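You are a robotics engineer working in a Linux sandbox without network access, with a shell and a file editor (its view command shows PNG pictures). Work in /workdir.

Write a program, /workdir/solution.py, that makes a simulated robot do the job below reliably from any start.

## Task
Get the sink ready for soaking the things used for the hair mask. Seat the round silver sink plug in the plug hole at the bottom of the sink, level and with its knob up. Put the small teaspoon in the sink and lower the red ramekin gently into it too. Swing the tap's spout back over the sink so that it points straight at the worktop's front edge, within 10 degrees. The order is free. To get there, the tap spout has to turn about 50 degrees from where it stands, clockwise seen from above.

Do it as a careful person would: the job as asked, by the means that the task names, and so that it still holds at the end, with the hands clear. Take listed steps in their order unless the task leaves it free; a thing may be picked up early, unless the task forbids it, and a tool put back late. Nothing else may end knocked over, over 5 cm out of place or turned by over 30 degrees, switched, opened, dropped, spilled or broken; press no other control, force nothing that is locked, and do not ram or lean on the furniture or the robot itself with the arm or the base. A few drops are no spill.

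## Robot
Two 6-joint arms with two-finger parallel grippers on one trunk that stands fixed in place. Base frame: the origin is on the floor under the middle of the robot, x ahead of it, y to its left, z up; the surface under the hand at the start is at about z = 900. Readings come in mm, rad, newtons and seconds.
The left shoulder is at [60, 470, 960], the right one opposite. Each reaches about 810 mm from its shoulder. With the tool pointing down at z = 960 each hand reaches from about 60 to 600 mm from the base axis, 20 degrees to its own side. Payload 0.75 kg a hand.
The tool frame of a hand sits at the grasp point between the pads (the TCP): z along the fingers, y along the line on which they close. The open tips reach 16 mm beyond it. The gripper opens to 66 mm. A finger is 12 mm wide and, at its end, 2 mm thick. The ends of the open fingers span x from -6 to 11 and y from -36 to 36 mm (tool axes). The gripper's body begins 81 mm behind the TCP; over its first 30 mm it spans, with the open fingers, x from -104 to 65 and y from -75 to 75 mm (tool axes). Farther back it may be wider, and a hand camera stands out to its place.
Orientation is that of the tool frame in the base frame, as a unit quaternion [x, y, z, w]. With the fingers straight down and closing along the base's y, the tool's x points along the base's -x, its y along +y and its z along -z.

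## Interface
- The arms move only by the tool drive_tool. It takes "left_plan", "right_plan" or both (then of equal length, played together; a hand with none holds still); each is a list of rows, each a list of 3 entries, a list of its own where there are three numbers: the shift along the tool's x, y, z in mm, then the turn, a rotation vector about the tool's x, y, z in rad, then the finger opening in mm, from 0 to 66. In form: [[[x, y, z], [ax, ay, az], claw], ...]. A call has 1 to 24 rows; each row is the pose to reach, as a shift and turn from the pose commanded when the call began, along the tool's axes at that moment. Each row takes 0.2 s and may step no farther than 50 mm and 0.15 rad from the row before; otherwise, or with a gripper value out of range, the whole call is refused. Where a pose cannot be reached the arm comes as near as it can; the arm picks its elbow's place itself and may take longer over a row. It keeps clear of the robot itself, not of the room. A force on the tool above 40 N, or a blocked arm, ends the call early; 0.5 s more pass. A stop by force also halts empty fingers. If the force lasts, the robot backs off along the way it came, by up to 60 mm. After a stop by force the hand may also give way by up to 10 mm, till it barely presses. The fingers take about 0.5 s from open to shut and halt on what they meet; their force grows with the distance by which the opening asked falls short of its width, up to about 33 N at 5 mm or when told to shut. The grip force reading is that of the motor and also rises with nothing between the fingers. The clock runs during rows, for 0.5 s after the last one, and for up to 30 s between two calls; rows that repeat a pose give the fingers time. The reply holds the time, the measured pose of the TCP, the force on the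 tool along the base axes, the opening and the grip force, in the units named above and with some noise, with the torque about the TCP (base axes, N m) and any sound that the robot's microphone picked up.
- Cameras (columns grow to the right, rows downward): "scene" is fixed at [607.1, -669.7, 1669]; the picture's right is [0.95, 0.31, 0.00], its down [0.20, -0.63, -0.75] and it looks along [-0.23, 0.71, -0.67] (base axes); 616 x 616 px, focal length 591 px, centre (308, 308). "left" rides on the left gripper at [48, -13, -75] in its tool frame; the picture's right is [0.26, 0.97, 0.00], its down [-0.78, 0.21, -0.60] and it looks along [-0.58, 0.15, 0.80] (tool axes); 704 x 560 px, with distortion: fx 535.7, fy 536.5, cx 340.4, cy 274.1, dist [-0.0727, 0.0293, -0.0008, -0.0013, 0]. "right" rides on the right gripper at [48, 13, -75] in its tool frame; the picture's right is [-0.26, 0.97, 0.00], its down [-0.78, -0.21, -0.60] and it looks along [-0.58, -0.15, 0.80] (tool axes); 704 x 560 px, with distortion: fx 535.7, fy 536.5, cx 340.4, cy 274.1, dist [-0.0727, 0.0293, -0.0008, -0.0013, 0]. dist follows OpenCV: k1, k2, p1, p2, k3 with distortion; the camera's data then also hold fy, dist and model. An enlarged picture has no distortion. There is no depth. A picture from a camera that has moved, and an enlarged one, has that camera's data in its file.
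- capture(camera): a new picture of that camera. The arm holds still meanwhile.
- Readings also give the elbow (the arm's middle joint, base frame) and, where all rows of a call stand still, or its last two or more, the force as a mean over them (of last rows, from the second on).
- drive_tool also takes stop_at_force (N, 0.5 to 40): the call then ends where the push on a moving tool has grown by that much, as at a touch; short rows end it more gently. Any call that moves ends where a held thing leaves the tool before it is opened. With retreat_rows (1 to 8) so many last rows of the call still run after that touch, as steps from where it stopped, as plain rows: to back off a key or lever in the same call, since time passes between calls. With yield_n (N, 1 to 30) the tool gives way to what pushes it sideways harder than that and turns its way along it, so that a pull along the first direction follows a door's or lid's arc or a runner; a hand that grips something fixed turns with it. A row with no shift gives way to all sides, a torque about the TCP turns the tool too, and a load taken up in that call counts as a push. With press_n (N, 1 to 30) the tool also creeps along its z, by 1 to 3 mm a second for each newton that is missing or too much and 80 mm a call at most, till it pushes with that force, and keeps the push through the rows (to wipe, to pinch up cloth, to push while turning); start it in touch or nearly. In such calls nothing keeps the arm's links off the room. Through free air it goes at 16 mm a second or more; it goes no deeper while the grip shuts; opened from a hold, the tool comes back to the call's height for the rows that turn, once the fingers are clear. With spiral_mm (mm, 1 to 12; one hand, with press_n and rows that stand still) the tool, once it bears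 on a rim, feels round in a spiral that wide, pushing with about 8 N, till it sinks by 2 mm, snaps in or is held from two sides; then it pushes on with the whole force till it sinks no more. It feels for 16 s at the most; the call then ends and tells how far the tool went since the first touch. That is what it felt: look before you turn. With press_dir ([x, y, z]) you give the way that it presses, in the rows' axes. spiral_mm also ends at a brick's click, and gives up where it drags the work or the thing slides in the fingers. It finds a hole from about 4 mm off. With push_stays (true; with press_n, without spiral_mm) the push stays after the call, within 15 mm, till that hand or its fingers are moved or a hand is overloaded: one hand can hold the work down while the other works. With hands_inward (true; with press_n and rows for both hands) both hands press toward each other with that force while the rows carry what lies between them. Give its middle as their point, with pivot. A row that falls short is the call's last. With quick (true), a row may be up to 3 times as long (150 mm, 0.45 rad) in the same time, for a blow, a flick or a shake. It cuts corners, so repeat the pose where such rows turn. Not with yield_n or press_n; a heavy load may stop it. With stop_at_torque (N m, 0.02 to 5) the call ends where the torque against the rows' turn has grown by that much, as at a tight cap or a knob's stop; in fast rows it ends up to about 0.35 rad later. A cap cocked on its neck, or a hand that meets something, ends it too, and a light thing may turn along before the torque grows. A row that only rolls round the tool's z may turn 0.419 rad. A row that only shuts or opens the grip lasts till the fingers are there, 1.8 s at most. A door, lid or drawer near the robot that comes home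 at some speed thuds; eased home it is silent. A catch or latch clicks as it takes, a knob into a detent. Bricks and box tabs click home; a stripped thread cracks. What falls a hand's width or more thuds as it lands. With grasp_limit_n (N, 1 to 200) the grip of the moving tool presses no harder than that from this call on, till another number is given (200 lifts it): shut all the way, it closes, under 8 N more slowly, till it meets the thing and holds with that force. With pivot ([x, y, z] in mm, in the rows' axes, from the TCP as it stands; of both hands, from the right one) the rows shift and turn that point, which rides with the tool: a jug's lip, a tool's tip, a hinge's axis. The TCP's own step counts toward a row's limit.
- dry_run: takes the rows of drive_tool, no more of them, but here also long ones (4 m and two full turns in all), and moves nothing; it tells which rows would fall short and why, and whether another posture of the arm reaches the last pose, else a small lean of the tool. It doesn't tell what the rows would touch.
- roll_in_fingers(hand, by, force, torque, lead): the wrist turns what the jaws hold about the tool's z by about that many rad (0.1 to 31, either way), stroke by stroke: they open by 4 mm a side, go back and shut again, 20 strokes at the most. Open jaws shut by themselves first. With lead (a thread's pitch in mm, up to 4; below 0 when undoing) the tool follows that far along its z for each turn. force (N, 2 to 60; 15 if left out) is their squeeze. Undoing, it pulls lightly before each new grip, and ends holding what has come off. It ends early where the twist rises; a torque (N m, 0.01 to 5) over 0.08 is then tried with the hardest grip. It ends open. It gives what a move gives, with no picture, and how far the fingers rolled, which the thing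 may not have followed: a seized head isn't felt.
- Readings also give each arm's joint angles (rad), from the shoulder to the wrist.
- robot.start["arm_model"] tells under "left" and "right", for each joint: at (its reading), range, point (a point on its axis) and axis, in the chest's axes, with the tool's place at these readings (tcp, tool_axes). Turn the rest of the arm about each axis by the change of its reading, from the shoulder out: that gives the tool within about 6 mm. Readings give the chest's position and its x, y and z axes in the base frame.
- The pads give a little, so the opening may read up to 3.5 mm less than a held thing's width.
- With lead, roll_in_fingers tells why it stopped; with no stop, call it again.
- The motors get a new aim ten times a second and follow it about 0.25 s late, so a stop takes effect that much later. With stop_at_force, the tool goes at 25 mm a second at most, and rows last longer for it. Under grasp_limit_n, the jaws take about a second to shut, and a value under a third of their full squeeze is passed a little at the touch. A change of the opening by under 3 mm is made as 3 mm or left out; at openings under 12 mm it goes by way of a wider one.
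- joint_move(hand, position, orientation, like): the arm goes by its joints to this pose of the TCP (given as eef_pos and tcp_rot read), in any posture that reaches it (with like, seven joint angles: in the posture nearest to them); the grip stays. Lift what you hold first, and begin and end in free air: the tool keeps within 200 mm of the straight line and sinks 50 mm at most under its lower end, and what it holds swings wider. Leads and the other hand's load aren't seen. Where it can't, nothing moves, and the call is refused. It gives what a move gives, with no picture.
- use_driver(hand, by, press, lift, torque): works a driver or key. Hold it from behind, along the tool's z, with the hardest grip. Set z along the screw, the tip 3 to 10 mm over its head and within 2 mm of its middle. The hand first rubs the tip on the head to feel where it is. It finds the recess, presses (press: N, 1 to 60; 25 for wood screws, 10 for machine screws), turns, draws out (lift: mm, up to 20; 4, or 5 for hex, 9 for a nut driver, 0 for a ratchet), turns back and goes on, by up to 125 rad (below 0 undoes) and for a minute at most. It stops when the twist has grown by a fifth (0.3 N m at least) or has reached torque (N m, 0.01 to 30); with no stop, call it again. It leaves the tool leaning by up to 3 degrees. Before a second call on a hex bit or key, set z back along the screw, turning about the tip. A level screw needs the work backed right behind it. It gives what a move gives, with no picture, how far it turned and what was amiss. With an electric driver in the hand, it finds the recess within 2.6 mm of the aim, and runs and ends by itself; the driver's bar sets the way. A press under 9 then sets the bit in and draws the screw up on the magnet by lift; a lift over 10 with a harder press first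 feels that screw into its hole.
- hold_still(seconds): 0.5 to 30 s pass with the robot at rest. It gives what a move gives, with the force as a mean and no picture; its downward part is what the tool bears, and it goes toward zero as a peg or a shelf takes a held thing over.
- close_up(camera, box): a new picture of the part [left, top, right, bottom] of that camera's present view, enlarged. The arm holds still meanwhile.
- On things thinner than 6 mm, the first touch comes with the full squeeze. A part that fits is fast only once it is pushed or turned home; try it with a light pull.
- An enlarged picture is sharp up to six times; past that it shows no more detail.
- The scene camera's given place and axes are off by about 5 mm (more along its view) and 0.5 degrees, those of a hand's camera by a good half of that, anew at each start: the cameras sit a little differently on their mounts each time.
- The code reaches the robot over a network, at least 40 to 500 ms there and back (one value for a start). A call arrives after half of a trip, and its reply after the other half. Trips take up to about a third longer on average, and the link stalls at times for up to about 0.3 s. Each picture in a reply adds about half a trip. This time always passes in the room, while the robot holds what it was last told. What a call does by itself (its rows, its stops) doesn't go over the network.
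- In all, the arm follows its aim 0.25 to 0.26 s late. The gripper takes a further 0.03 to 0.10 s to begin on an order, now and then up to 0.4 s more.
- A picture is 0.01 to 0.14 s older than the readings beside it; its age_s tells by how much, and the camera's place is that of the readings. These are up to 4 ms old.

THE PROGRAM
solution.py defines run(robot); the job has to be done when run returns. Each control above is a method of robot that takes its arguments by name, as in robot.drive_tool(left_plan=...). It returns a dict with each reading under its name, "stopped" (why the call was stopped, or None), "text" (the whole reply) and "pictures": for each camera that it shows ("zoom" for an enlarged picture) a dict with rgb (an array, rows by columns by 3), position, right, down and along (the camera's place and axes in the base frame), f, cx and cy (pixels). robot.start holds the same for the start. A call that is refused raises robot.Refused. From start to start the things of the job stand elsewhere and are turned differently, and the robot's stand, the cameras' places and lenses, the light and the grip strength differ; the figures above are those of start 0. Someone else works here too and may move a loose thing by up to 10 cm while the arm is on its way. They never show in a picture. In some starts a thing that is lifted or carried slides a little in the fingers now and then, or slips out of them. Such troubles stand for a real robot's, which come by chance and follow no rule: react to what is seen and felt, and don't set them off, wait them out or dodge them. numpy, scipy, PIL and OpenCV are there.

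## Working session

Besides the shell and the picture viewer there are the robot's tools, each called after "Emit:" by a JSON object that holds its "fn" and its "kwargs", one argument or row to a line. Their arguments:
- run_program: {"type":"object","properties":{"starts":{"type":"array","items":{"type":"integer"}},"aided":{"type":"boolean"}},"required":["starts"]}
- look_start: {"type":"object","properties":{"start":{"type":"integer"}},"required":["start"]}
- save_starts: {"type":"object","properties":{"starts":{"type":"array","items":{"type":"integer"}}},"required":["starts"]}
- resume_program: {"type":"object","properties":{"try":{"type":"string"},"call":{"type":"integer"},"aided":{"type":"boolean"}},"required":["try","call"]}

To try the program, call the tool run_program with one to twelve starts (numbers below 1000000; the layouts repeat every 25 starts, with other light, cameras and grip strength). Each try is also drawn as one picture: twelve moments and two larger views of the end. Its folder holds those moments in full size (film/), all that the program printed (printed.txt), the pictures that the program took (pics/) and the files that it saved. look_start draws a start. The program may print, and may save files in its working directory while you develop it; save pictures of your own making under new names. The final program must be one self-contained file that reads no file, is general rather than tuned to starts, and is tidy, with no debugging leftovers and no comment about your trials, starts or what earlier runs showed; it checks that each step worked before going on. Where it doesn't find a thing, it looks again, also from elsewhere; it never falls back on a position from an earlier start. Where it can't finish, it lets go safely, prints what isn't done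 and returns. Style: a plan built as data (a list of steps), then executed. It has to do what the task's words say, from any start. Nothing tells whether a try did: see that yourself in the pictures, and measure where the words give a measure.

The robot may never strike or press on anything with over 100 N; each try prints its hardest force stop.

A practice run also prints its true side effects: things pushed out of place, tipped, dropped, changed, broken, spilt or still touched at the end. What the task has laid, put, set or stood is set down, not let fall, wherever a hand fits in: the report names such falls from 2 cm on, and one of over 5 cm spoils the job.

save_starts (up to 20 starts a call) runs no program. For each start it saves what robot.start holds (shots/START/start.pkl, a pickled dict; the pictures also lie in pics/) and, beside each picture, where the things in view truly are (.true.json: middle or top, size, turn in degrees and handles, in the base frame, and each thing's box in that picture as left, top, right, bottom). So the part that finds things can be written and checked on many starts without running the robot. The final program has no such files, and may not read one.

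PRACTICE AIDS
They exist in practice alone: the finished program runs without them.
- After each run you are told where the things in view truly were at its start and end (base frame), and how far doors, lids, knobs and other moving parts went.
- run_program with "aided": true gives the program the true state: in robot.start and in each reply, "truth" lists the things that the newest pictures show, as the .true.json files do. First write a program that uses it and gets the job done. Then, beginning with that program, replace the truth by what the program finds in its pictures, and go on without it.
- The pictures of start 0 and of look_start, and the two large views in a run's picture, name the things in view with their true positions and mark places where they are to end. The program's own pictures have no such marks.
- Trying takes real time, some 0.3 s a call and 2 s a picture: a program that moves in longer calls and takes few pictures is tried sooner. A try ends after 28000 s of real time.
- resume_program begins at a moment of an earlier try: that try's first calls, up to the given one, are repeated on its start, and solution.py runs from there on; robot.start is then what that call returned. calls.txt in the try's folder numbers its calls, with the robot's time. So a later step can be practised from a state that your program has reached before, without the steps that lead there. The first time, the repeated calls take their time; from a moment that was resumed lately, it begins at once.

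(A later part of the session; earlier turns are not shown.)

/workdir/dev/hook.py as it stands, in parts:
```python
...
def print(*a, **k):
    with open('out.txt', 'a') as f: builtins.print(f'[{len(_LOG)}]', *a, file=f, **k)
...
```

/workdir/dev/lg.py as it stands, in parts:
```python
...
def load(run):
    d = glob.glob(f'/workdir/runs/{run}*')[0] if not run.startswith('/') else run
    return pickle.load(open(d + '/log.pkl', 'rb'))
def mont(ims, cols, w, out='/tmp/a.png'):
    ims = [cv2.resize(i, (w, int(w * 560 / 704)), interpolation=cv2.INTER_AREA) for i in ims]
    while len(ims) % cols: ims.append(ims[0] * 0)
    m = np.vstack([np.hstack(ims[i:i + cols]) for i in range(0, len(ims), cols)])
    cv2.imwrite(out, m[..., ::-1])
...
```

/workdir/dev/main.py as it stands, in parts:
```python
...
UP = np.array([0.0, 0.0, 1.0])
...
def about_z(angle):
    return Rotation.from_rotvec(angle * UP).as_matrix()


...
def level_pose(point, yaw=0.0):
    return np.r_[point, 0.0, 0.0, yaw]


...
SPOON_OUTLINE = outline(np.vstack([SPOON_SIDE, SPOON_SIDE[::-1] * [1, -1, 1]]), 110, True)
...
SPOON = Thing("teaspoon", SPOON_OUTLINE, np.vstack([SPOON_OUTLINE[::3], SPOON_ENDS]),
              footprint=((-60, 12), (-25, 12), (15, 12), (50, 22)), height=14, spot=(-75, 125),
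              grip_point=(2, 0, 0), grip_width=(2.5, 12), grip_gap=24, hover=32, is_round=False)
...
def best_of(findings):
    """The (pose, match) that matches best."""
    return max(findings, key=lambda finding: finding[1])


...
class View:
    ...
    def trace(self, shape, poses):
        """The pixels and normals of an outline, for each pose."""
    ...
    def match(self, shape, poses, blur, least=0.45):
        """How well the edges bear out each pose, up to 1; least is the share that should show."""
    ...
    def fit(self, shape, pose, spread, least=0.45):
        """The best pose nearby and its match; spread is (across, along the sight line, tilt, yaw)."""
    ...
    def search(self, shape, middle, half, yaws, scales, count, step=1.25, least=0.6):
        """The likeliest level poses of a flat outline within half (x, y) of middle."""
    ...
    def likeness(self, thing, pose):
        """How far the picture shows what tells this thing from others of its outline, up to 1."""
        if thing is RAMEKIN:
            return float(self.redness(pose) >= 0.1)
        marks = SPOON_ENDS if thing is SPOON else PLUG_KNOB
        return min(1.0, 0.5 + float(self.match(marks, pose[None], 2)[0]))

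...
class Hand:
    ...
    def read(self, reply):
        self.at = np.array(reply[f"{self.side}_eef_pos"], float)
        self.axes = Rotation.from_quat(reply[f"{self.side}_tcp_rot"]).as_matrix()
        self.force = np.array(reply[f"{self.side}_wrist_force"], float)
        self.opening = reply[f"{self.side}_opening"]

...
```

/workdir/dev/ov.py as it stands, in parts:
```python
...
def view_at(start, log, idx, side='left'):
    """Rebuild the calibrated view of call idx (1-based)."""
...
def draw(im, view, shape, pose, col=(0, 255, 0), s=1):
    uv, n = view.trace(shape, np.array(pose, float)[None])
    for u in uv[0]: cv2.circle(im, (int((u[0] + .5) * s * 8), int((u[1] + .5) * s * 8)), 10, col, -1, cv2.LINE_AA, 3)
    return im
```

```bash
cd /workdir && sed -n 733,1090p dev/main.py
```

```text
    @staticmethod
    def grip_place(hand, thing, pose, yaw, tilt):
        """The TCP's pose for holding a thing with the tool at this heading and tilt."""
        axes = pointing(yaw, tilt)
        foot = about_z(yaw if thing.is_round else pose[5]) @ np.multiply(thing.grip_point, [1, hand.sign, 1])
        return pose[:3] - foot - axes @ [4, 0, 16.5], axes

    def grasp(self, hand, thing, pose):
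        """The most upright (heading, tilt) in which this hand can take the thing, or None."""
        straight = hand.heading(pose[:3])
        if not thing.is_round:
            turns = sorted((wrap(pose[5] - straight), wrap(pose[5] + np.pi - straight)), key=abs)
            turns = [turn for turn in turns if abs(turn) < rad(140)]
        elif self.sink.holds(pose):
            turns = rad([0, 30, -30, 60, -60, 90, -90, 120, -120])
        else:
            turns = hand.sign * rad([0, 20, 40, 60])
        tilts = thing.tilts + (OFF_THE_WALL if self.sink.holds(pose) else ())
        for tilt, turn in itertools.product(rad(tilts), turns):
            place, axes = self.grip_place(hand, thing, pose, straight + turn, tilt)
            if hand.reaches(place, axes) and hand.reaches(place - thing.hover * axes[:, 2], axes) \
                    and (not self.sink.holds(pose) or self.sink.clearance(place, axes) > 8):
                return straight + turn, tilt
        return None

    def remeasure(self, hand, thing, half):
        """Measure the thing again from just before the fingers."""
        pose, view = self.seen[thing], hand.look()
        if thing is RAMEKIN:
            found, value = view.find_part(thing, self.sink.support(pose), (half, half))
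        elif thing is SPOON:
            yaws = pose[5] + rad(np.arange(-12, 13, 3))
            found, value = best_of(view.fits(thing, self.sink.support(pose), (half, half), yaws))
        else:
            found, value = view.find(thing, pose[:3], (half, half))
        if value < 0.55:
            raise Setback(f"the {thing.name} is not where it was")
        self.seen[thing] = found
        return found

    def pick(self, hand, thing):
        """Take the thing from where it was seen, lining the fingers up with it on the way."""
        pose = self.seen[thing]
        choice = self.grasp(hand, thing, pose)
        if choice is None:
            raise Setback(f"the {thing.name} is out of reach")
        yaw, tilt = choice
        place, axes = self.grip_place(hand, thing, pose, yaw, tilt)
        hand.travel(place - thing.hover * axes[:, 2], axes)
        for half in (30, 15, 15):
            before, pose = pose, self.remeasure(hand, thing, half)
            turned = 0.0 if thing.is_round else wrap(pose[5] - before[5])
            yaw += turned
            place, axes = self.grip_place(hand, thing, pose, yaw, tilt)
            hover = place - thing.hover * axes[:, 2]
            if np.linalg.norm(np.cross(hover - hand.at, axes[:, 2])) < thing.leeway and abs(turned) < 0.05:
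                break
            hand.move(hand.aim[0] + hover - hand.at, axes, step=15)
            hand.settle(hover, height=5)
        if thing.grip_gap != hand.gap:
            hand.set_gap(thing.grip_gap)
        if thing is SPOON:
            hand.steer_down(place + 12 * UP)
            hand.feel_down(place[2])
        else:
            hand.nudge(place - 8 * axes[:, 2] - hand.at)
            if thing is PLUG:
                place, axes = self.grip_place(hand, thing, self.remeasure(hand, thing, 10), yaw, tilt)
            hand.settle(place, across=0.6 * thing.leeway, height=0.8 * thing.leeway)
        hand.grip(thing.grip_width)
        hand.holding = True
        self.hold = Hold(hand, thing, yaw, tilt, self.seen[thing][5] - yaw)
        return self.hold

    def carry_height(self, thing, start, end):
        """How high the thing's foot is carried to pass over what lies along the way."""
        level, way = self.sink.support(start)[2], np.linspace(start[:3], end, 20)
        span = max(abs(x) + radius for x, radius in thing.footprint)
        near = [other.height for other, pose in self.seen.items()
                if other is not thing and self.sink.holds(pose) == self.sink.holds(start)
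                and min(apart(point, pose) for point in way) < span + 70]
        return level + max([16] + near) + 16

    def carry(self, hold, target, yaw):
        """Lift the held thing, take it across, lower it till it stands at the target, and let go."""
        hand, thing, start = hold.hand, hold.thing, self.seen[hold.thing]
        goal = level_pose(target, yaw + hold.twist)
        place, axes = self.grip_place(hand, thing, goal, yaw, hold.tilt)
        hand.rise(self.carry_height(thing, start, target) + place[2] - target[2])
        self.check_hold(hold)
        hand.move(hand.within_reach(at_height(place, hand.aim[0][2]), axes), axes, step=26)
        if not self.sink.holds(start):
            hand.move(place + 36 * UP, step=22)
        self.check_hold(hold)
        hand.steer_down(place + 12 * UP)
        hand.feel_down(place[2], thing.press)
        hand.set_gap(thing.grip_gap)
        self.seen[thing], self.hold = goal, None
        self.strays.discard(thing)
        hand.nudge(25 * UP, step=8)
        hand.nudge(-thing.hover * hand.axes[:, 2])
        hand.set_gap(OPEN)

    @staticmethod
    def check_hold(hold):
        """The teaspoon may turn on edge, and then is too thin for the opening to tell."""
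        if hold.thing is not SPOON and hold.hand.opening < hold.thing.grip_width[0] / 2:
            hold.hand.holding = False
            raise Setback("it slipped out of the fingers")

    def free_spot(self, hold):
        """A place on the sink's floor, and a heading, with room for the thing and the gripper."""
        thing, hand = hold.thing, self.left
        taken = [(self.sink.hole, 46)] + [
            (pose[:3] + x * about_z(pose[5])[:, 0], radius) for other, pose in self.seen.items()
            if other is not thing and self.sink.holds(pose) for x, radius in other.footprint]
        yaws = [hold.yaw] if self.sink.holds(self.seen[thing]) else rad([-40, -25, -10, 5, 20])
        options = []
        for x, y, yaw in itertools.product(range(-135, 61, 15), range(-160, 161, 15), yaws):
            goal = level_pose(self.sink.point(x, y), yaw + hold.twist)
            place, axes = self.grip_place(hand, thing, goal, yaw, hold.tilt)
            if hand.reaches(place + 70 * UP, axes):
                room = self.sink.clearance(place, axes)
                for along, radius in thing.footprint:
                    middle = goal[:3] + along * about_z(goal[5])[:, 0]
                    room = min([room, self.sink.inside(middle, FLOOR) - radius]
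                               + [apart(middle, other) - radius - size for other, size in taken])
                cost = apart((x, y), thing.spot) + 20 * abs(yaw) - 10 * min(room, 35)
                if room >= 5:
                    options.append((cost, goal[:3], yaw))
        if not options:
            raise Setback(f"there is no room for the {thing.name} in the sink")
        return min(options, key=lambda option: option[0])[1:]

    def hand_across(self, thing):
        """The right hand sets the thing down beside the sink, where the left can take it."""
        hold = self.pick(self.right, thing)
        target = at_height(self.sink.point(FRONT_EDGE + 65, FLANGE[2] - 58), WORKTOP_Z)
        yaw = self.right.heading(target) - rad(30)
        while not self.right.reaches(*self.grip_place(
                self.right, thing, level_pose(target + 55 * UP, yaw + hold.twist), yaw, hold.tilt)):
            target = target - 10 * about_z(self.sink.yaw)[:, 1]
        self.carry(hold, target, yaw)

    def fetch(self, thing):
        """Find the thing and get it into the left hand's reach."""
        self.locate(thing)
        if self.hand_for(thing, self.seen[thing]) is self.right:
            self.make_room(self.right)
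            self.hand_across(thing)
            self.locate(thing)
        self.make_room(self.left)

    def take_plug(self):
        """Take the plug at a tilt that reaches the hole; one near a wall is moved to the open floor first."""
        hold = self.pick(self.left, PLUG)
        if hold.tilt < rad(PLUG.tilts[0]):
            self.carry(hold, *self.free_spot(hold))
            self.locate(PLUG)
            hold = self.pick(self.left, PLUG)
        return hold

    # -- the steps

    def plug_offset(self):
        """Where the plug, level and knob up, lies from the hole's middle; None if it is not there."""
        hole = self.sink.hole
        view = self.look_at(self.left, hole, 160)
        guesses = view.search(PLUG.contour, hole, (25, 25), (0,), (0.97, 1, 1.03), 3)
        guesses += [level_pose(hole + [x, y, 0]) for x in (-3, 3, 9) for y in (-4, 4)]
        pose, value = best_of(view.fit(PLUG.outline, guess, (2.5, 3, 0.03, 0)) for guess in guesses)
        shifts = np.array([(x, y, 0) for x in np.arange(-25, 25.1, 0.5) for y in np.arange(-25, 25.1, 0.5)])
        in_plane = Rotation.from_rotvec(pose[3:] * [1, 1, 0]).apply(shifts)
        rim = view.match(DRAIN_RIM, pose - np.c_[in_plane, 0 * shifts], 1.2)
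        if value * view.likeness(PLUG, pose) < 0.6 or rim.max() < 0.5:
            return None
        self.seen[PLUG] = pose
        return shifts[rim.argmax()]

    def seat_plug(self):
        hand, hole = self.left, self.sink.hole
        self.fetch(PLUG)
        yaw = hand.heading(hole)
        target = hole - PLUG_CREEP * about_z(yaw)[:, 0]
        for _ in range(3):
            self.carry(self.take_plug(), target, yaw)
            offset = self.plug_offset()
            if offset is None:
                raise Setback("the plug is not in its hole")
            if np.linalg.norm(offset) <= PLUG_SEATED:
                return
            target = target - offset / 2
        raise Setback(f"the plug lies {np.linalg.norm(offset):.0f} mm off its hole")

    def check_plug(self):
        offset = self.plug_offset()
        if offset is None or np.linalg.norm(offset) > PLUG_SEATED + 1:
            self.seat_plug()

    def put_in_sink(self, thing):
        """Set the thing down in the sink; one that fell in is taken up again, if a hand can get at it."""
        self.fetch(thing)
        pose = self.seen[thing]
        if self.sink.holds(pose) and not (thing in self.strays and self.grasp(self.left, thing, pose)):
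            return
        hold = self.pick(self.left, thing)
        self.carry(hold, *self.free_spot(hold))
        if not self.confirm(thing, 40):
            raise Setback(f"the {thing.name} does not show in the sink")

    def view_spout(self, aslant):
        """The spout's angle and match in a picture taken this far off its supposed direction."""
        hand, sink = self.left, self.sink
        axes = pointing(sink.yaw + min(sink.spout_angle, rad(35)) - aslant, rad(55))
        hand.travel(hand.viewpoint(sink.spout(sink.spout_angle, [150, 0, 0]), 310, axes), axes)
        view, pivot = hand.look(), sink.point(*TAP_PIVOT)
        across = np.linalg.svd((pivot - view.eye)[None])[2][1:]
        poses = np.array([level_pose(pivot + shift @ across, sink.yaw + np.pi + sink.spout_angle + turn)
                          for shift in itertools.product(range(-54, 55, 6), repeat=2)
                          for turn in rad(np.arange(-14, 15, 2))])
        ranked = poses[np.argsort(-view.match(SPOUT_OUTLINE, poses, 5, least=0.8))]
        pose, value = best_of(view.fit(SPOUT_OUTLINE, guess, (4, 5, 0.03, 0.04), least=0.8)
                              for guess in ranked[:12:3])
        camera_error = bearing(pose[:3] - view.eye) - bearing(pivot - view.eye)
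        angle = wrap(pose[5] - np.pi - sink.yaw - camera_error)
        return angle, value

    def measure_spout(self):
        """Look till a picture bears out the supposed angle; aslant, since end-on the two legs merge."""
        for aslant in rad([35, 42, 50, 35, 42, 50]):
            supposed = self.sink.spout_angle
            angle, value = self.view_spout(aslant)
            self.sink.spout_angle = np.clip(angle, rad(-15), rad(65))
            if value > 0.55 and abs(angle - supposed) < rad(10):
                return angle
        raise Setback("the spout was not found")

    def turn_spout(self):
        """Grip the spout above its nozzle and lead it along its arc till it is straight."""
        hand, sink, grip = self.left, self.sink, [SPOUT_RADIUS, 0, 0]
        aim = sink.spout_angle
        point = sink.spout(aim, grip)
        before = point - 90 * about_z(hand.heading(point))[:, 0]
        hand.travel(before, hand.facing(before))
        deep = point + SPOUT_DEPTH * about_z(hand.heading(point))[:, 0]
        hand.move(deep, hand.facing(deep), step=14)
        hand.settle(deep, across=4, height=10)
        hand.grip(SPOUT_WIDTH)
        slack = hand.at - point
        for _ in range(20):
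            if abs(sink.spout_angle) < rad(1):
                break
            aim -= np.clip(sink.spout_angle, -rad(6), rad(6))
            point = sink.spout(aim, grip) + slack
            hand.move(point, hand.facing(point), step=8)
            if hand.opening < SPOUT_WIDTH[0] / 2:
                raise Setback("the spout slipped out of the fingers")
            sink.spout_angle = bearing(TAP_PIVOT - sink.local(hand.at - slack))
            outward = about_z(sink.yaw + np.pi + aim)[:, 0]
            slack += 0.8 * ((hand.at - point) @ outward) * outward      # give way to the spout's own arc
        hand.move(hand.at, hand.axes)
        hand.set_gap(OPEN)
        after = hand.at - 70 * about_z(hand.heading(hand.at))[:, 0]
        hand.move(after, hand.facing(after), step=20)

    def swing_spout(self):
        self.make_room(self.left)
        if abs(self.measure_spout()) > SPOUT_STRAIGHT:
            self.turn_spout()
            if abs(self.measure_spout()) > SPOUT_STRAIGHT:
                raise Setback("the spout is not straight yet")

    # -- after a setback

    def give_up_hold(self):
        """Note where the thing that was on its way comes down, and set it down there if it is still held."""
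        hold, self.hold = self.hold, None
        hand, thing = hold.hand, hold.thing
        yaw = hand.attitude(hand.at, hand.axes)[0]
        over_foot = self.grip_place(hand, thing, level_pose(np.zeros(3), yaw + hold.twist), yaw, hold.tilt)[0]
        foot = self.sink.beneath(hand.at - over_foot)
        self.seen[thing] = level_pose(foot, yaw + hold.twist)
        self.strays.add(thing)
        if hand.holding:
            height = foot[2] + over_foot[2]
            hand.nudge(min(0, height + 36 - hand.at[2]) * UP)
            hand.feel_down(height)

    def let_go(self):
        """Set down what is held, open the fingers and draw them clear."""
        try:
            if self.hold:
                self.give_up_hold()
        except Setback as setback:
            print(f"Setback while setting down: {setback}")
        for hand in (self.left, self.right):
            if hand.gap == 0:
                hand.set_gap(min(OPEN, hand.opening + 20))
            if np.linalg.norm(hand.at - hand.home[0]) > 30:
                hand.move(hand.within_reach(hand.aim[0] - 50 * hand.axes[:, 2], hand.aim[1]), step=15)
                hand.set_gap(OPEN)


# ---------------------------------------------------------------- the plan

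@dataclass(frozen=True)
class Step:
    goal: str
    action: callable
    arguments: tuple = ()
    tries: int = 6
    needed: bool = False    # nothing after it can be done without it


PLAN = [
    Step("find the sink and its plug hole", Job.find_sink, tries=2, needed=True),
    Step("clear the scene camera's view", Job.make_room, (None,)),
    Step("look over the worktop", Job.survey, ([PLUG, SPOON, RAMEKIN],)),
    Step("seat the plug in the plug hole", Job.seat_plug),
    Step("put the teaspoon in the sink", Job.put_in_sink, (SPOON,)),
    Step("lower the red ramekin into the sink", Job.put_in_sink, (RAMEKIN,)),
    Step("see that the plug is still seated", Job.check_plug, tries=2),
    Step("swing the spout straight", Job.swing_spout, tries=4),
    Step("take the hands clear", Job.make_room, (None,)),
]


def attempt(job, step):
    for _ in range(step.tries):
        try:
            step.action(job, *step.arguments)
            return True
        except (Setback, job.robot.Refused) as setback:
            print(f"Setback while trying to {step.goal}: {setback}")
        try:
            job.let_go()
        except (Setback, job.robot.Refused) as setback:
            print(f"Setback while letting go: {setback}")
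    return False


def run(robot):
    job, undone = Job(robot), []
    for number, step in enumerate(PLAN):
        if attempt(job, step):
            print(f"Done: {step.goal}")
        elif step.needed:
            undone += PLAN[number:]
            break
        else:
            undone.append(step)
    for step in undone:
        print(f"Not done: {step.goal}")
```

```bash
cd /workdir && cat dev/ov.py && cat /tmp/n2.py && cat dev/hook.py && cat runs/024_start40/out.txt | head -120
```

```text
import sys; sys.path.insert(0,'/workdir/dev')
from lg import *
import main as M
from main import *
def view_at(start, log, idx, side='left'):
    """Rebuild the calibrated view of call idx (1-based)."""
    class Rb: pass
    rb = Rb(); rb.start = start
    h = Hand(rb, side); v = None
    for i, (n, k, r) in enumerate(log[:idx]):
        if side + '_eef_pos' in r: h.read(r)
        if n == 'capture' and k['camera'] == side and (h.looks < 6 or i == idx - 1):
            rb.capture = lambda camera, r=r: r
            v = h.look()
    return v, h
def draw(im, view, shape, pose, col=(0, 255, 0), s=1):
    uv, n = view.trace(shape, np.array(pose, float)[None])
    for u in uv[0]: cv2.circle(im, (int((u[0] + .5) * s * 8), int((u[1] + .5) * s * 8)), 10, col, -1, cv2.LINE_AA, 3)
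    return im
import sys,re; sys.path.insert(0,'/workdir/dev')
from ov import *
run=sys.argv[1]; idx=[int(a) for a in sys.argv[2:]]
start,log=load(run); txt=open(f'/workdir/runs/{run}/out.txt').read()
ims=[]
for i in idx:
    m=re.search(rf'\[{i}\] (?:near|confirm|scan) (.*?) \[(.*?)\]',txt)
    th={t.name:t for t in (PLUG,SPOON,RAMEKIN)}[m[1]]
    v,h=view_at(start,log,i,log[i-1][1]['camera']); im=v.rgb.copy()
    draw(im,v,th.outline,[float(x) for x in m[2].split()])
    cv2.putText(im,str(i),(5,30),0,1,(255,255,0),2); ims.append(im)
mont(ims,3,520)


import builtins, pickle, time, traceback
np.set_printoptions(suppress=True, linewidth=200)
_LOG = []
def print(*a, **k):
    with open('out.txt', 'a') as f: builtins.print(f'[{len(_LOG)}]', *a, file=f, **k)
class _Proxy:
    def __init__(s, r): s._r = r; s.start = r.start; s.Refused = r.Refused
    def __getattr__(s, n):
        def f(**k):
            r = getattr(s._r, n)(**k)
            _LOG.append((n, k, dict(r)))
            return r
        return f
_run = run
def run(robot):
    t = time.process_time()
    try: _run(_Proxy(robot))
    except Exception: print(traceback.format_exc()); raise
    finally:
        print('cpu', round(time.process_time() - t))
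        pickle.dump((robot.start, _LOG), open('log.pkl', 'wb'))

def _wrap(cls, name, fmt):
    f = getattr(cls, name)
    def g(*a, **k):
        r = f(*a, **k)
        try: print(fmt(r, *a, **k))
        except Exception as e: print('fmt', name, e)
        return r
    setattr(cls, name, g)
_wrap(Job, 'find_hole', lambda r, s: f'hole {s.sink.hole.round(2)} {r} yaw {s.sink.yaw:.3f}')
_wrap(Job, 'survey', lambda r, s, t: 'survey ' + str([(t.name, s.seen[t][[0, 1, 5]].round(1)) for t in r]))
_wrap(Job, 'look_for', lambda r, s, h, t, p, d, half: f"{'confirm' if d < 300 else 'scan'} {t.name} {r[0].round(2)} {r[1]:.2f}")
_wrap(Job, 'remeasure', lambda r, s, h, t, half: f'near {t.name} {r.round(2)}')
_wrap(Job, 'pick', lambda r, s, h, t: f'gripped {t.name} {h.side} {h.opening} turn {np.degrees(r.yaw - h.heading(h.at)):.0f} tilt {np.degrees(r.tilt):.0f}')
_wrap(Job, 'free_spot', lambda r, s, h: f'spot {s.sink.local(r[0]).round()} {np.degrees(r[1]):.0f}')
_wrap(Job, 'plug_offset', lambda r, s: f'seat plug {r} {s.seen[PLUG].round(2)}')
_wrap(Job, 'view_spout', lambda r, s, a: f'spout {np.degrees(r[0]):.1f} {r[1]:.2f}')
_wrap(Hand, 'feel_down', lambda r, h, e, p=0: f'touch {h.at[2] - e:.1f} op {h.opening}')
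[10] hole [574.66 278.93 728.08] True yaw 0.001
[10] Done: find the sink and its plug hole
[12] Done: clear the scene camera's view
[20] Done: look over the worktop
[22] confirm plug [284.09  73.33 897.71   0.02   0.02  -0.  ] 0.80
[24] near plug [285.15  70.94 898.46   0.02   0.01  -0.  ]
[27] near plug [285.37  70.98 898.09   0.02   0.01  -0.  ]
[29] near plug [285.54  70.61 898.38   0.02   0.01  -0.  ]
[32] gripped plug left 19.6 turn -0 tilt 20
[52] touch -1.7 op 19.6
[58] seat plug [-1.5  0.5  0. ] [572.2  279.45 729.11   0.01   0.03  -0.  ]
[58] Done: seat the plug in the plug hole
[61] confirm teaspoon [274.73 227.4  897.71   0.06   0.05   4.44] 0.81
[64] near teaspoon [276.15 226.56 898.79  -0.02   0.04   4.4 ]
[79] touch 1.1 op 23.5
[80] gripped teaspoon left 5.1 turn -59 tilt 0
[80] spot [-90.  95.   0.] 5
[82] Setback while trying to put the teaspoon in the sink: it slipped out of the fingers
[87] confirm teaspoon [276.69 239.37 899.88  -0.01   0.04   4.46] 0.58
[96] survey [('teaspoon', array([277.5, 228.7,   4.4]))]
[98] confirm teaspoon [277.08 237.99 897.8    0.01   0.04   4.46] 0.59
[100] scan teaspoon [273.01 239.52 899.76   0.03   0.03   4.49] 0.52
[102] confirm teaspoon [276.96 240.07 899.13   0.01   0.04   4.47] 0.54
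[104] scan teaspoon [276.17 241.06 900.31  -0.     0.03   4.46] 0.75
[106] confirm teaspoon [276.85 239.96 899.53   0.01   0.05   4.47] 0.57
[108] scan teaspoon [365.66 278.87 726.89   0.01   0.01   4.6 ] 0.27
[110] scan teaspoon [371.46 129.94 728.88  -0.01   0.01   4.77] 0.42
[112] scan teaspoon [311.59 412.71 898.11   0.04   0.04   4.67] 0.33
[114] scan teaspoon [365.12 364.22 727.27  -0.     0.01   4.56] 0.24
[116] scan teaspoon [248.55 -81.32 897.85   0.     0.01   1.44] 0.41
[118] scan teaspoon [329.69 -62.42 901.38  -0.04  -0.02   5.06] 0.64
[120] confirm teaspoon [314.77 -23.54 897.33   0.01   0.     2.16] 0.28
[122] scan teaspoon [700.09 165.39 729.39   0.03  -0.01   4.61] 0.57
[125] confirm teaspoon [698.13 133.75 727.89   0.06  -0.01   4.68] 0.35
[129] scan teaspoon [702.06 228.76 727.32  -0.04   0.01   1.58] 0.53
[133] confirm teaspoon [701.77 195.22 727.28   0.03   0.     4.63] 0.40
[136] scan teaspoon [701.32 317.65 728.7    0.03  -0.01   4.63] 0.47
[140] confirm teaspoon [705.84 271.94 730.36   0.01  -0.02   4.68] 0.34
[144] scan teaspoon [ 221.01 -204.06  902.24   -0.01   -0.01    1.62] 0.00
[146] scan teaspoon [ 506.54 -276.26  899.38    0.03   -0.01    4.76] 0.52
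[148] confirm teaspoon [ 501.92 -274.95  900.15    0.02    0.      4.76] 0.36
[148] Setback while trying to put the teaspoon in the sink: the teaspoon was not found
[159] survey [('teaspoon', array([277.4, 228.8,   4.4]))]
[161] confirm teaspoon [276.64 238.58 898.75   0.01   0.05   4.46] 0.66
[164] near teaspoon [277.41 234.22 898.05   0.05   0.08   4.39]
[167] Setback while trying to put the teaspoon in the sink: the teaspoon is not where it was
[171] confirm teaspoon [277.37 238.06 898.4   -0.01   0.04   4.46] 0.56
[180] survey [('teaspoon', array([277.4, 228.5,   4.4]))]
[182] confirm teaspoon [277.33 238.38 898.03  -0.01   0.04   4.45] 0.60
[185] near teaspoon [277.8  233.87 897.73   0.04   0.09   4.39]
[187] near teaspoon [277.66 231.51 898.35   0.08   0.08   4.38]
[192] near teaspoon [278.21 231.38 898.85   0.09   0.06   4.38]
[206] touch 1.5 op 24.5
[207] gripped teaspoon left 4.6 turn -62 tilt 0
[207] spot [-90.  95.   0.] 5
[226] touch 2.1 op 4.4
[234] confirm teaspoon [475.79 371.78 727.22   0.03   0.     0.07] 0.56
[234] Setback while trying to put the teaspoon in the sink: the teaspoon does not show in the sink
[238] confirm teaspoon [476.74 367.93 726.61   0.02  -0.02   0.  ] 0.57
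[240] scan teaspoon [475.05 368.57 727.68   0.06   0.01   0.04] 0.76
[243] confirm teaspoon [477.28 371.48 725.83   0.03   0.02   0.07] 0.61
[243] Done: put the teaspoon in the sink
[246] confirm red ramekin [290.25 -50.37 894.64   0.06  -0.03  -0.  ] 0.92
[249] near red ramekin [288.09 -53.95 899.38   0.     0.01   0.  ]
[253] gripped red ramekin left 4.1 turn 16 tilt 7
[253] spot [ -90. -115.    0.] 5
[273] touch 3.6 op 4.1
[281] confirm red ramekin [482.49 165.86 732.26  -0.     0.03   0.  ] 0.99
[281] Done: lower the red ramekin into the sink
[285] seat plug [-1.5  0.5  0. ] [572.02 279.8  728.64   0.     0.03   0.  ]
[285] Done: see that the plug is still seated
[288] spout 48.9 0.82
[305] spout -1.5 0.82
[305] Done: swing the spout straight
[306] Done: take the hands clear
[306] cpu 34
```

```bash
cd /workdir && cat > /tmp/u1.py <<'EOF'
import sys,re; sys.path.insert(0,'/workdir/dev')
from ov import *
run='024_start40'
start,log=load(run); txt=open(f'/workdir/runs/{run}/out.txt').read()
FL=SPOON_OUTLINE*[1,1,-1,1,1,-1,1]+[0,0,12.5,0,0,0,0]
ims=[]
for i in [61,64,87,98,102,104,106,161,164,171,182,185,187,192,234,238,240,243,118,120,122,125,129,133,146,148]:
    m=re.search(rf'\[{i}\] (?:near|confirm|scan) (.*?) \[(.*?)\]',txt)
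    p=np.array([float(x) for x in m[2].split()])
    v,h=view_at(start,log,i,log[i-1][1]['camera'])
    g=level_pose(p[:3],p[5])
    a=v.fit(SPOON_OUTLINE,g,(2,2,.03,.03)); b=v.fit(FL,g,(2,2,.03,.03)); c=v.fit(FL,g,(3,4,.08,.04))
    E=FL[np.abs(FL[:,4])>.45]
    print(i,'up %.2f'%a[1],'flip %.2f'%b[1],b[0].round(2),'ends %.2f'%v.match(E,b[0][None],2)[0],'wide %.2f'%c[1],c[0].round(2))
    if i in (87,164,192,234):
        im=v.rgb.copy(); draw(im,v,FL,b[0]); ims.append(im)
mont(ims,2,700)
EOF
python3 /tmp/u1.py
```

```text
61 up 0.81 flip 0.66 [277.02 226.06 898.18  -0.04  -0.     4.5 ] ends 0.29 wide 0.67 [278.34 225.84 895.63  -0.11  -0.03   4.48]
64 up 0.61 flip 0.55 [276.41 225.22 902.5   -0.06   0.04   4.39] ends 0.56 wide 0.55 [276.28 225.06 901.84  -0.06   0.07   4.39]
87 up 0.67 flip 0.56 [275.8  236.25 900.12   0.     0.01   4.5 ] ends 0.48 wide 0.56 [275.57 236.29 900.21   0.01   0.02   4.5 ]
98 up 0.68 flip 0.58 [276.04 236.66 898.64  -0.03   0.01   4.48] ends 0.50 wide 0.59 [277.04 236.88 895.92  -0.09   0.06   4.46]
102 up 0.65 flip 0.59 [275.21 236.83 900.99  -0.01   0.01   4.49] ends 0.54 wide 0.59 [274.82 236.95 901.8   -0.     0.     4.5 ]
104 up 0.75 flip 0.66 [274.76 241.12 900.38  -0.02   0.02   4.46] ends 0.63 wide 0.68 [278.23 240.6  900.34  -0.09  -0.07   4.5 ]
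106 up 0.68 flip 0.59 [275.74 236.9  899.91  -0.01   0.01   4.49] ends 0.50 wide 0.60 [277.79 236.6  895.24  -0.1   -0.02   4.46]
161 up 0.70 flip 0.59 [275.66 236.31 899.03  -0.01   0.02   4.5 ] ends 0.51 wide 0.59 [276.25 238.06 898.33  -0.07   0.05   4.46]
164 up 0.61 flip 0.57 [278.3  231.26 899.25  -0.04   0.03   4.46] ends 0.47 wide 0.59 [278.09 230.07 896.39  -0.06   0.06   4.45]
171 up 0.67 flip 0.59 [275.71 235.68 899.32  -0.01   0.01   4.5 ] ends 0.52 wide 0.60 [275.33 236.57 900.14  -0.02   0.05   4.49]
182 up 0.67 flip 0.56 [275.56 237.01 897.71  -0.04   0.02   4.46] ends 0.53 wide 0.58 [275.56 237.34 896.64  -0.08   0.12   4.44]
185 up 0.60 flip 0.56 [278.6  230.55 899.34  -0.04   0.02   4.45] ends 0.46 wide 0.58 [279.58 233.06 895.86  -0.17   0.01   4.46]
187 up 0.59 flip 0.53 [276.78 230.87 898.78  -0.01   0.08   4.4 ] ends 0.56 wide 0.59 [278.35 230.48 893.32  -0.16   0.05   4.45]
192 up 0.58 flip 0.53 [276.93 230.6  898.05  -0.02   0.07   4.4 ] ends 0.51 wide 0.60 [276.5  229.88 896.37  -0.02   0.19   4.4 ]
234 up 0.57 flip 0.55 [478.49 370.99 729.31   0.01  -0.04   0.04] ends 0.48 wide 0.56 [478.85 370.83 727.55   0.02  -0.07   0.04]
238 up 0.66 flip 0.66 [478.6  367.01 725.06   0.01  -0.02  -0.03] ends 0.33 wide 0.69 [479.97 367.19 721.4    0.15  -0.07  -0.04]
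240 up 0.76 flip 0.72 [476.41 368.74 728.25   0.    -0.01   0.03] ends 0.56 wide 0.75 [475.28 365.89 723.05  -0.06  -0.04  -0.01]
243 up 0.61 flip 0.58 [477.19 369.6  726.49   0.01  -0.04   0.04] ends 0.49 wide 0.67 [478.08 366.69 721.97  -0.12  -0.08   0.  ]
118 up 0.67 flip 0.71 [330.97 -65.53 904.01  -0.03  -0.02   5.06] ends 0.45 wide 0.74 [331.66 -64.14 904.89  -0.08  -0.18   5.07]
120 up 0.46 flip 0.41 [315.44 -25.04 896.97   0.01   0.01   2.17] ends 0.20 wide 0.52 [311.18 -24.74 894.56   0.18   0.19   2.23]
122 up 0.79 flip 0.77 [701.03 161.05 732.85  -0.08  -0.01   4.68] ends 0.21 wide 0.82 [700.65 158.61 734.05  -0.17  -0.06   4.63]
125 up 0.67 flip 0.60 [699.64 131.1  731.86  -0.1   -0.01   4.74] ends 0.11 wide 0.67 [696.85 125.24 734.09  -0.14   0.01   4.69]
129 up 0.84 flip 0.74 [703.51 231.13 728.02   0.06   0.01   1.53] ends 0.10 wide 0.88 [705.76 232.92 729.25   0.16   0.26   1.54]
133 up 0.62 flip 0.53 [703.44 193.38 728.58  -0.     0.03   4.63] ends 0.07 wide 0.69 [703.78 193.2  729.23  -0.12   0.34   4.63]
146 up 0.67 flip 0.69 [ 508.63 -278.03  901.04   -0.05   -0.01    4.84] ends 0.30 wide 0.70 [ 509.64 -280.11  900.37   -0.11    0.01    4.82]
148 up 0.49 flip 0.50 [ 504.49 -277.68  900.73   -0.06   -0.02    4.83] ends 0.38 wide 0.51 [ 504.   -277.31  901.4    -0.11    0.04    4.82]
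```

```bash
cd /workdir && cat > /tmp/u2.py <<'EOF'
import sys,re; sys.path.insert(0,'/workdir/dev')
from ov import *
run='024_start40'
start,log=load(run); txt=open(f'/workdir/runs/{run}/out.txt').read()
ims=[]
for i in [61,87,64,164,234,243]:
    m=re.search(rf'\[{i}\] (?:near|confirm|scan) (.*?) \[(.*?)\]',txt)
    p=np.array([float(x) for x in m[2].split()])
    v,h=view_at(start,log,i,log[i-1][1]['camera'])
    a=v.fit(SPOON_OUTLINE,level_pose(p[:3],p[5]),(2,2,.03,.03))
    uv=v.trace(SPOON_OUTLINE,a[0][None])[0][0]
    c=uv.mean(0); r=int(np.ptp(uv,axis=0).max()/2+25)
    s=2
    im=cv2.resize(v.rgb,None,fx=s,fy=s,interpolation=cv2.INTER_CUBIC); draw(im,v,SPOON_OUTLINE,a[0],s=s)
    im=cv2.copyMakeBorder(im,600,600,600,600,0)
    x,y=(c*s+600).astype(int)
    im=np.ascontiguousarray(im[y-r*s:y+r*s,x-r*s:x+r*s]); cv2.putText(im,str(i),(5,30),0,1,(255,255,0),2)
    ims.append(im)
mont(ims,3,560)
EOF
python3 /tmp/u2.py
```

```text
(no output)
```

View /tmp/a.png

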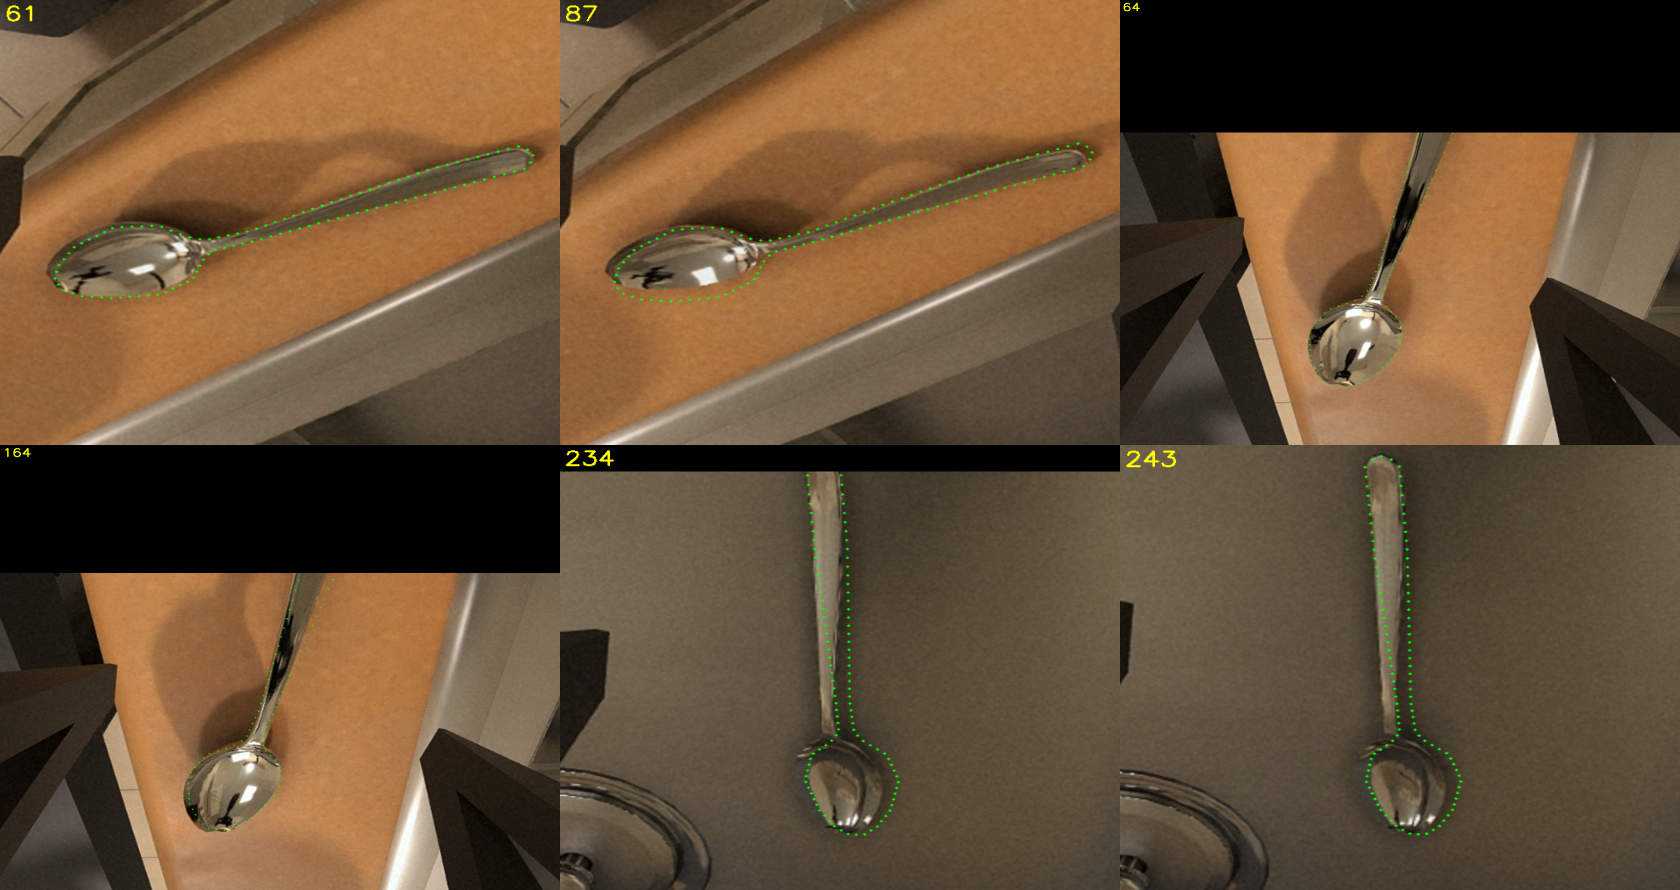

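```bash
cd /workdir && cat > /tmp/u3.py <<'EOF'
import sys,re; sys.path.insert(0,'/workdir/dev')
from ov import *
run='024_start40'
start,log=load(run); txt=open(f'/workdir/runs/{run}/out.txt').read()
ims=[]
for i in [61,64,87,98,102,104,106,161,164,171,182,185,187,192,234,238,240,243,118,120,122,125,129,133,146,148]:
    m=re.search(rf'\[{i}\] (?:near|confirm|scan) (.*?) \[(.*?)\]',txt)
    p=np.array([float(x) for x in m[2].split()])
    v,h=view_at(start,log,i,log[i-1][1]['camera'])
    out=[]
    for roll in (-.5,-.25,0,.25,.5):
        g=level_pose(p[:3],p[5]); g[3:5]=roll*about_z(p[5])[:2,0]
        g[:3]+= 8*UP-Rotation.from_rotvec(g[3:]*[1,1,0]).apply(8*UP)
        a=v.fit(SPOON_OUTLINE,g,(2,2,.03,.03)); out.append((a[0],a[1]*v.likeness(SPOON,a[0])))
    print(i,' '.join('%.2f'%a[1] for a in out),best_of(out)[0].round(2))
    if i in (61,87,164,192,234,243):
        a=best_of(out)
        uv=v.trace(SPOON_OUTLINE,a[0][None])[0][0]
        c=uv.mean(0); r=int(np.ptp(uv,axis=0).max()/2+25)
        s=2
        im=cv2.resize(v.rgb,None,fx=s,fy=s,interpolation=cv2.INTER_CUBIC); draw(im,v,SPOON_OUTLINE,a[0],s=s)
        im=cv2.copyMakeBorder(im,600,600,600,600,0)
        x,y=(c*s+600).astype(int)
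        im=np.ascontiguousarray(im[y-r*s:y+r*s,x-r*s:x+r*s]); cv2.putText(im,str(i),(5,30),0,1,(255,255,0),2)
        ims.append(im)
mont(ims,3,560)
EOF
python3 /tmp/u3.py
```

```text
61 0.63 0.80 0.81 0.70 0.66 [275.61 227.45 895.93   0.03   0.05   4.43]
64 0.61 0.55 0.61 0.47 0.48 [272.08 226.07 898.23   0.18   0.49   4.38]
87 0.70 0.71 0.58 0.48 0.50 [274.91 241.7  900.2    0.09   0.27   4.44]
98 0.77 0.77 0.61 0.53 0.58 [274.18 238.5  898.45   0.13   0.4    4.43]
102 0.77 0.69 0.53 0.45 0.55 [273.38 238.39 899.93   0.15   0.4    4.45]
104 0.79 0.81 0.75 0.62 0.67 [273.93 241.76 901.03   0.07   0.27   4.42]
106 0.78 0.73 0.56 0.56 0.56 [273.8  238.76 899.39   0.15   0.4    4.45]
161 0.77 0.77 0.66 0.56 0.58 [275.35 238.74 897.28   0.1    0.29   4.44]
164 0.71 0.71 0.61 0.51 0.45 [275.29 235.47 897.56   0.13   0.41   4.42]
171 0.79 0.77 0.56 0.53 0.58 [273.82 238.19 899.96   0.15   0.4    4.45]
182 0.75 0.75 0.62 0.57 0.54 [274.56 238.58 898.09   0.13   0.42   4.43]
185 0.73 0.71 0.60 0.48 0.47 [275.96 235.63 896.95   0.12   0.4    4.43]
187 0.68 0.71 0.59 0.45 0.43 [276.39 236.61 898.83   0.06   0.27   4.4 ]
192 0.67 0.68 0.58 0.41 0.43 [276.7  236.02 898.65   0.06   0.26   4.4 ]
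234 0.45 0.50 0.56 0.58 0.75 [476.59 372.77 729.16   0.55   0.07   0.06]
238 0.51 0.58 0.54 0.68 0.77 [477.62 372.55 727.93   0.53   0.07   0.05]
240 0.70 0.72 0.76 0.81 0.80 [474.89 370.   728.23   0.28   0.01   0.05]
243 0.47 0.59 0.61 0.67 0.74 [476.72 372.68 728.33   0.53   0.07   0.06]
118 0.69 0.68 0.64 0.61 0.57 [326.09 -62.19 901.77  -0.2    0.46   5.02]
120 0.27 0.33 0.28 0.35 0.37 [311.51 -24.24 897.27  -0.25   0.43   2.2 ]
122 0.89 0.70 0.61 0.54 0.50 [697.26 164.98 731.34   0.04   0.52   4.61]
125 0.91 0.79 0.35 0.29 0.22 [695.52 134.35 730.2    0.1    0.55   4.66]
129 0.33 0.41 0.50 0.69 0.74 [698.77 229.36 728.65  -0.02   0.52   1.59]
133 0.77 0.65 0.42 0.39 0.37 [699.06 193.43 729.6    0.08   0.49   4.62]
146 0.53 0.50 0.52 0.50 0.49 [ 504.07 -275.99  900.56    0.02    0.5     4.72]
148 0.33 0.40 0.36 0.33 0.41 [ 505.36 -277.23  902.74    0.04   -0.49    4.82]
```

View /tmp/a.png

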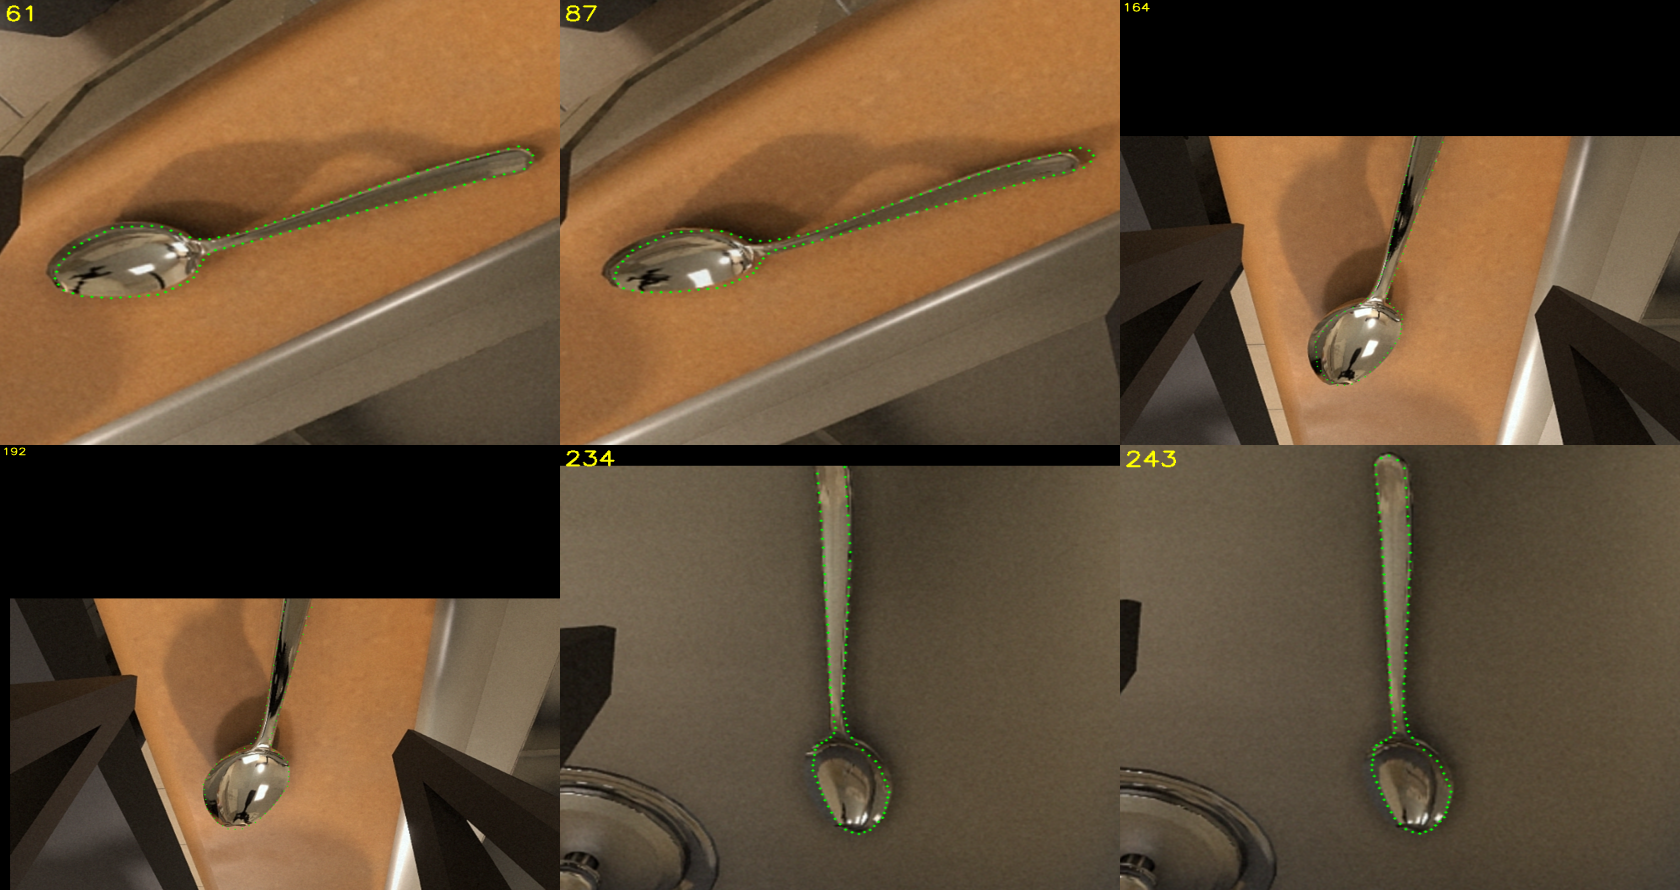

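```bash
cd /workdir; ls runs | tr '\n' ' '; echo; for r in runs/0{17,18,19,20,21,22,24}_*; do grep -c -E "(confirm|scan|near) teaspoon" $r/out.txt; done | paste -sd' '; grep -h -E "(confirm|scan|near) teaspoon" runs/017_start8/out.txt runs/018_start13/out.txt runs/021*/out.txt | head -20; cat dev/lg.py | head -20
```

```text
003_start0 004_start5 005_start0 006_start13 006_start18 006_start19 006_start3 007_start3 008_start19 008_start3 009_start3 010_start3 011_start3 012_start0 012_start18 012_start28 013_start18 014_start1 014_start2 014_start4 014_start5 014_start6 014_start7 015_start10 015_start14 015_start16 015_start17 015_start2 015_start20 015_start22 015_start5 016_start11 016_start17 016_start22 016_start24 016_start5 016_start9 017_start10 017_start11 017_start12 017_start14 017_start15 017_start16 017_start8 017_start9 018_start13 018_start17 018_start19 018_start20 018_start21 018_start22 018_start23 018_start24 018_start36 018_start39 019_start11 019_start13 019_start17 019_start20 020_start13 021_start1 021_start12 021_start4 021_start8 022_start1 022_start22 022_start3 023_start3 023_start8 024_start40 024_start41 024_start42 024_start43 024_start44 024_start45 024_start46 024_start47 024_start48 024_start49 024_start50 024_start51 
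4 6 4 5 5 4 4 4 16 7 5 5 4 4 3 5 4 5 3 7 4 4 5 7 7 8 6 4 4 5 35 5 5 6 5 4 4 4 3 5 4 4
[59] confirm teaspoon [353.57 329.18 898.72   0.02   0.02   4.62] 0.85
[62] near teaspoon [346.08 325.55 898.68  -0.     0.     4.6 ] 0.74
[64] near teaspoon [344.96 325.37 899.7    0.     0.03   4.6 ] 0.77
[102] confirm teaspoon [560.09 424.56 731.88   0.    -0.05   0.09] 0.80
[63] confirm teaspoon [283.86 400.04 901.54   0.01  -0.01   1.97] 0.84
[66] near teaspoon [280.78 399.25 899.47   0.01  -0.01   1.99] 0.91
[68] near teaspoon [280.51 400.19 899.45  -0.01  -0.02   1.99] 0.92
[90] confirm teaspoon [325.86 333.59 899.88   0.01   0.     4.73] 0.62
[93] near teaspoon [322.26 306.   899.97  -0.     0.     4.79] 0.35
[97] confirm teaspoon [324.78 275.46 900.23  -0.    -0.01   4.74] 0.58
[108] confirm teaspoon [ 225.26 -292.87  902.09    0.04    0.01    1.61] 0.68
[111] near teaspoon [ 232.49 -261.01  900.06    0.05    0.      1.58] 0.43
[115] confirm teaspoon [ 212.1  -362.55  900.86    0.01   -0.02    1.55] 0.58
[126] confirm teaspoon [ 232.37 -284.44  899.62   -0.01   -0.      1.58] 0.65
[129] near teaspoon [ 213.45 -313.17  897.74   -0.01    0.03    1.42] 0.37
[133] confirm teaspoon [ 186.32 -255.36  897.59    0.01   -0.      1.59] 0.77
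[136] near teaspoon [ 202.64 -224.86  899.54   -0.05   -0.03    1.52] 0.45
[140] confirm teaspoon [ 184.97 -327.21  900.76    0.04    0.01    4.74] 0.55
[151] confirm teaspoon [166.41 227.19 899.85   0.    -0.02   1.65] 0.83
[153] near teaspoon [166.6  226.08 898.41  -0.01  -0.02   1.66] 0.66
"""usage: lg.py RUN from to  -> table of calls;  lg.py RUN pics COLS W idx..."""
import sys, pickle, glob, numpy as np, cv2
from scipy.spatial.transform import Rotation as R
np.set_printoptions(suppress=True, linewidth=220)
def load(run):
    d = glob.glob(f'/workdir/runs/{run}*')[0] if not run.startswith('/') else run
    return pickle.load(open(d + '/log.pkl', 'rb'))
def mont(ims, cols, w, out='/tmp/a.png'):
    ims = [cv2.resize(i, (w, int(w * 560 / 704)), interpolation=cv2.INTER_AREA) for i in ims]
    while len(ims) % cols: ims.append(ims[0] * 0)
    m = np.vstack([np.hstack(ims[i:i + cols]) for i in range(0, len(ims), cols)])
    cv2.imwrite(out, m[..., ::-1])
if __name__ == '__main__':
    start, log = load(sys.argv[1])
    if sys.argv[2] == 'pics':
        ims = []
        for i in sys.argv[5:]:
            im = np.ascontiguousarray(list(log[int(i) - 1][2]['pictures'].values())[0]['rgb']).copy()
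            cv2.putText(im, i, (5, 30), 0, 1, (255, 255, 0), 2); ims.append(im)
        mont(ims, int(sys.argv[3]), int(sys.argv[4]))
```

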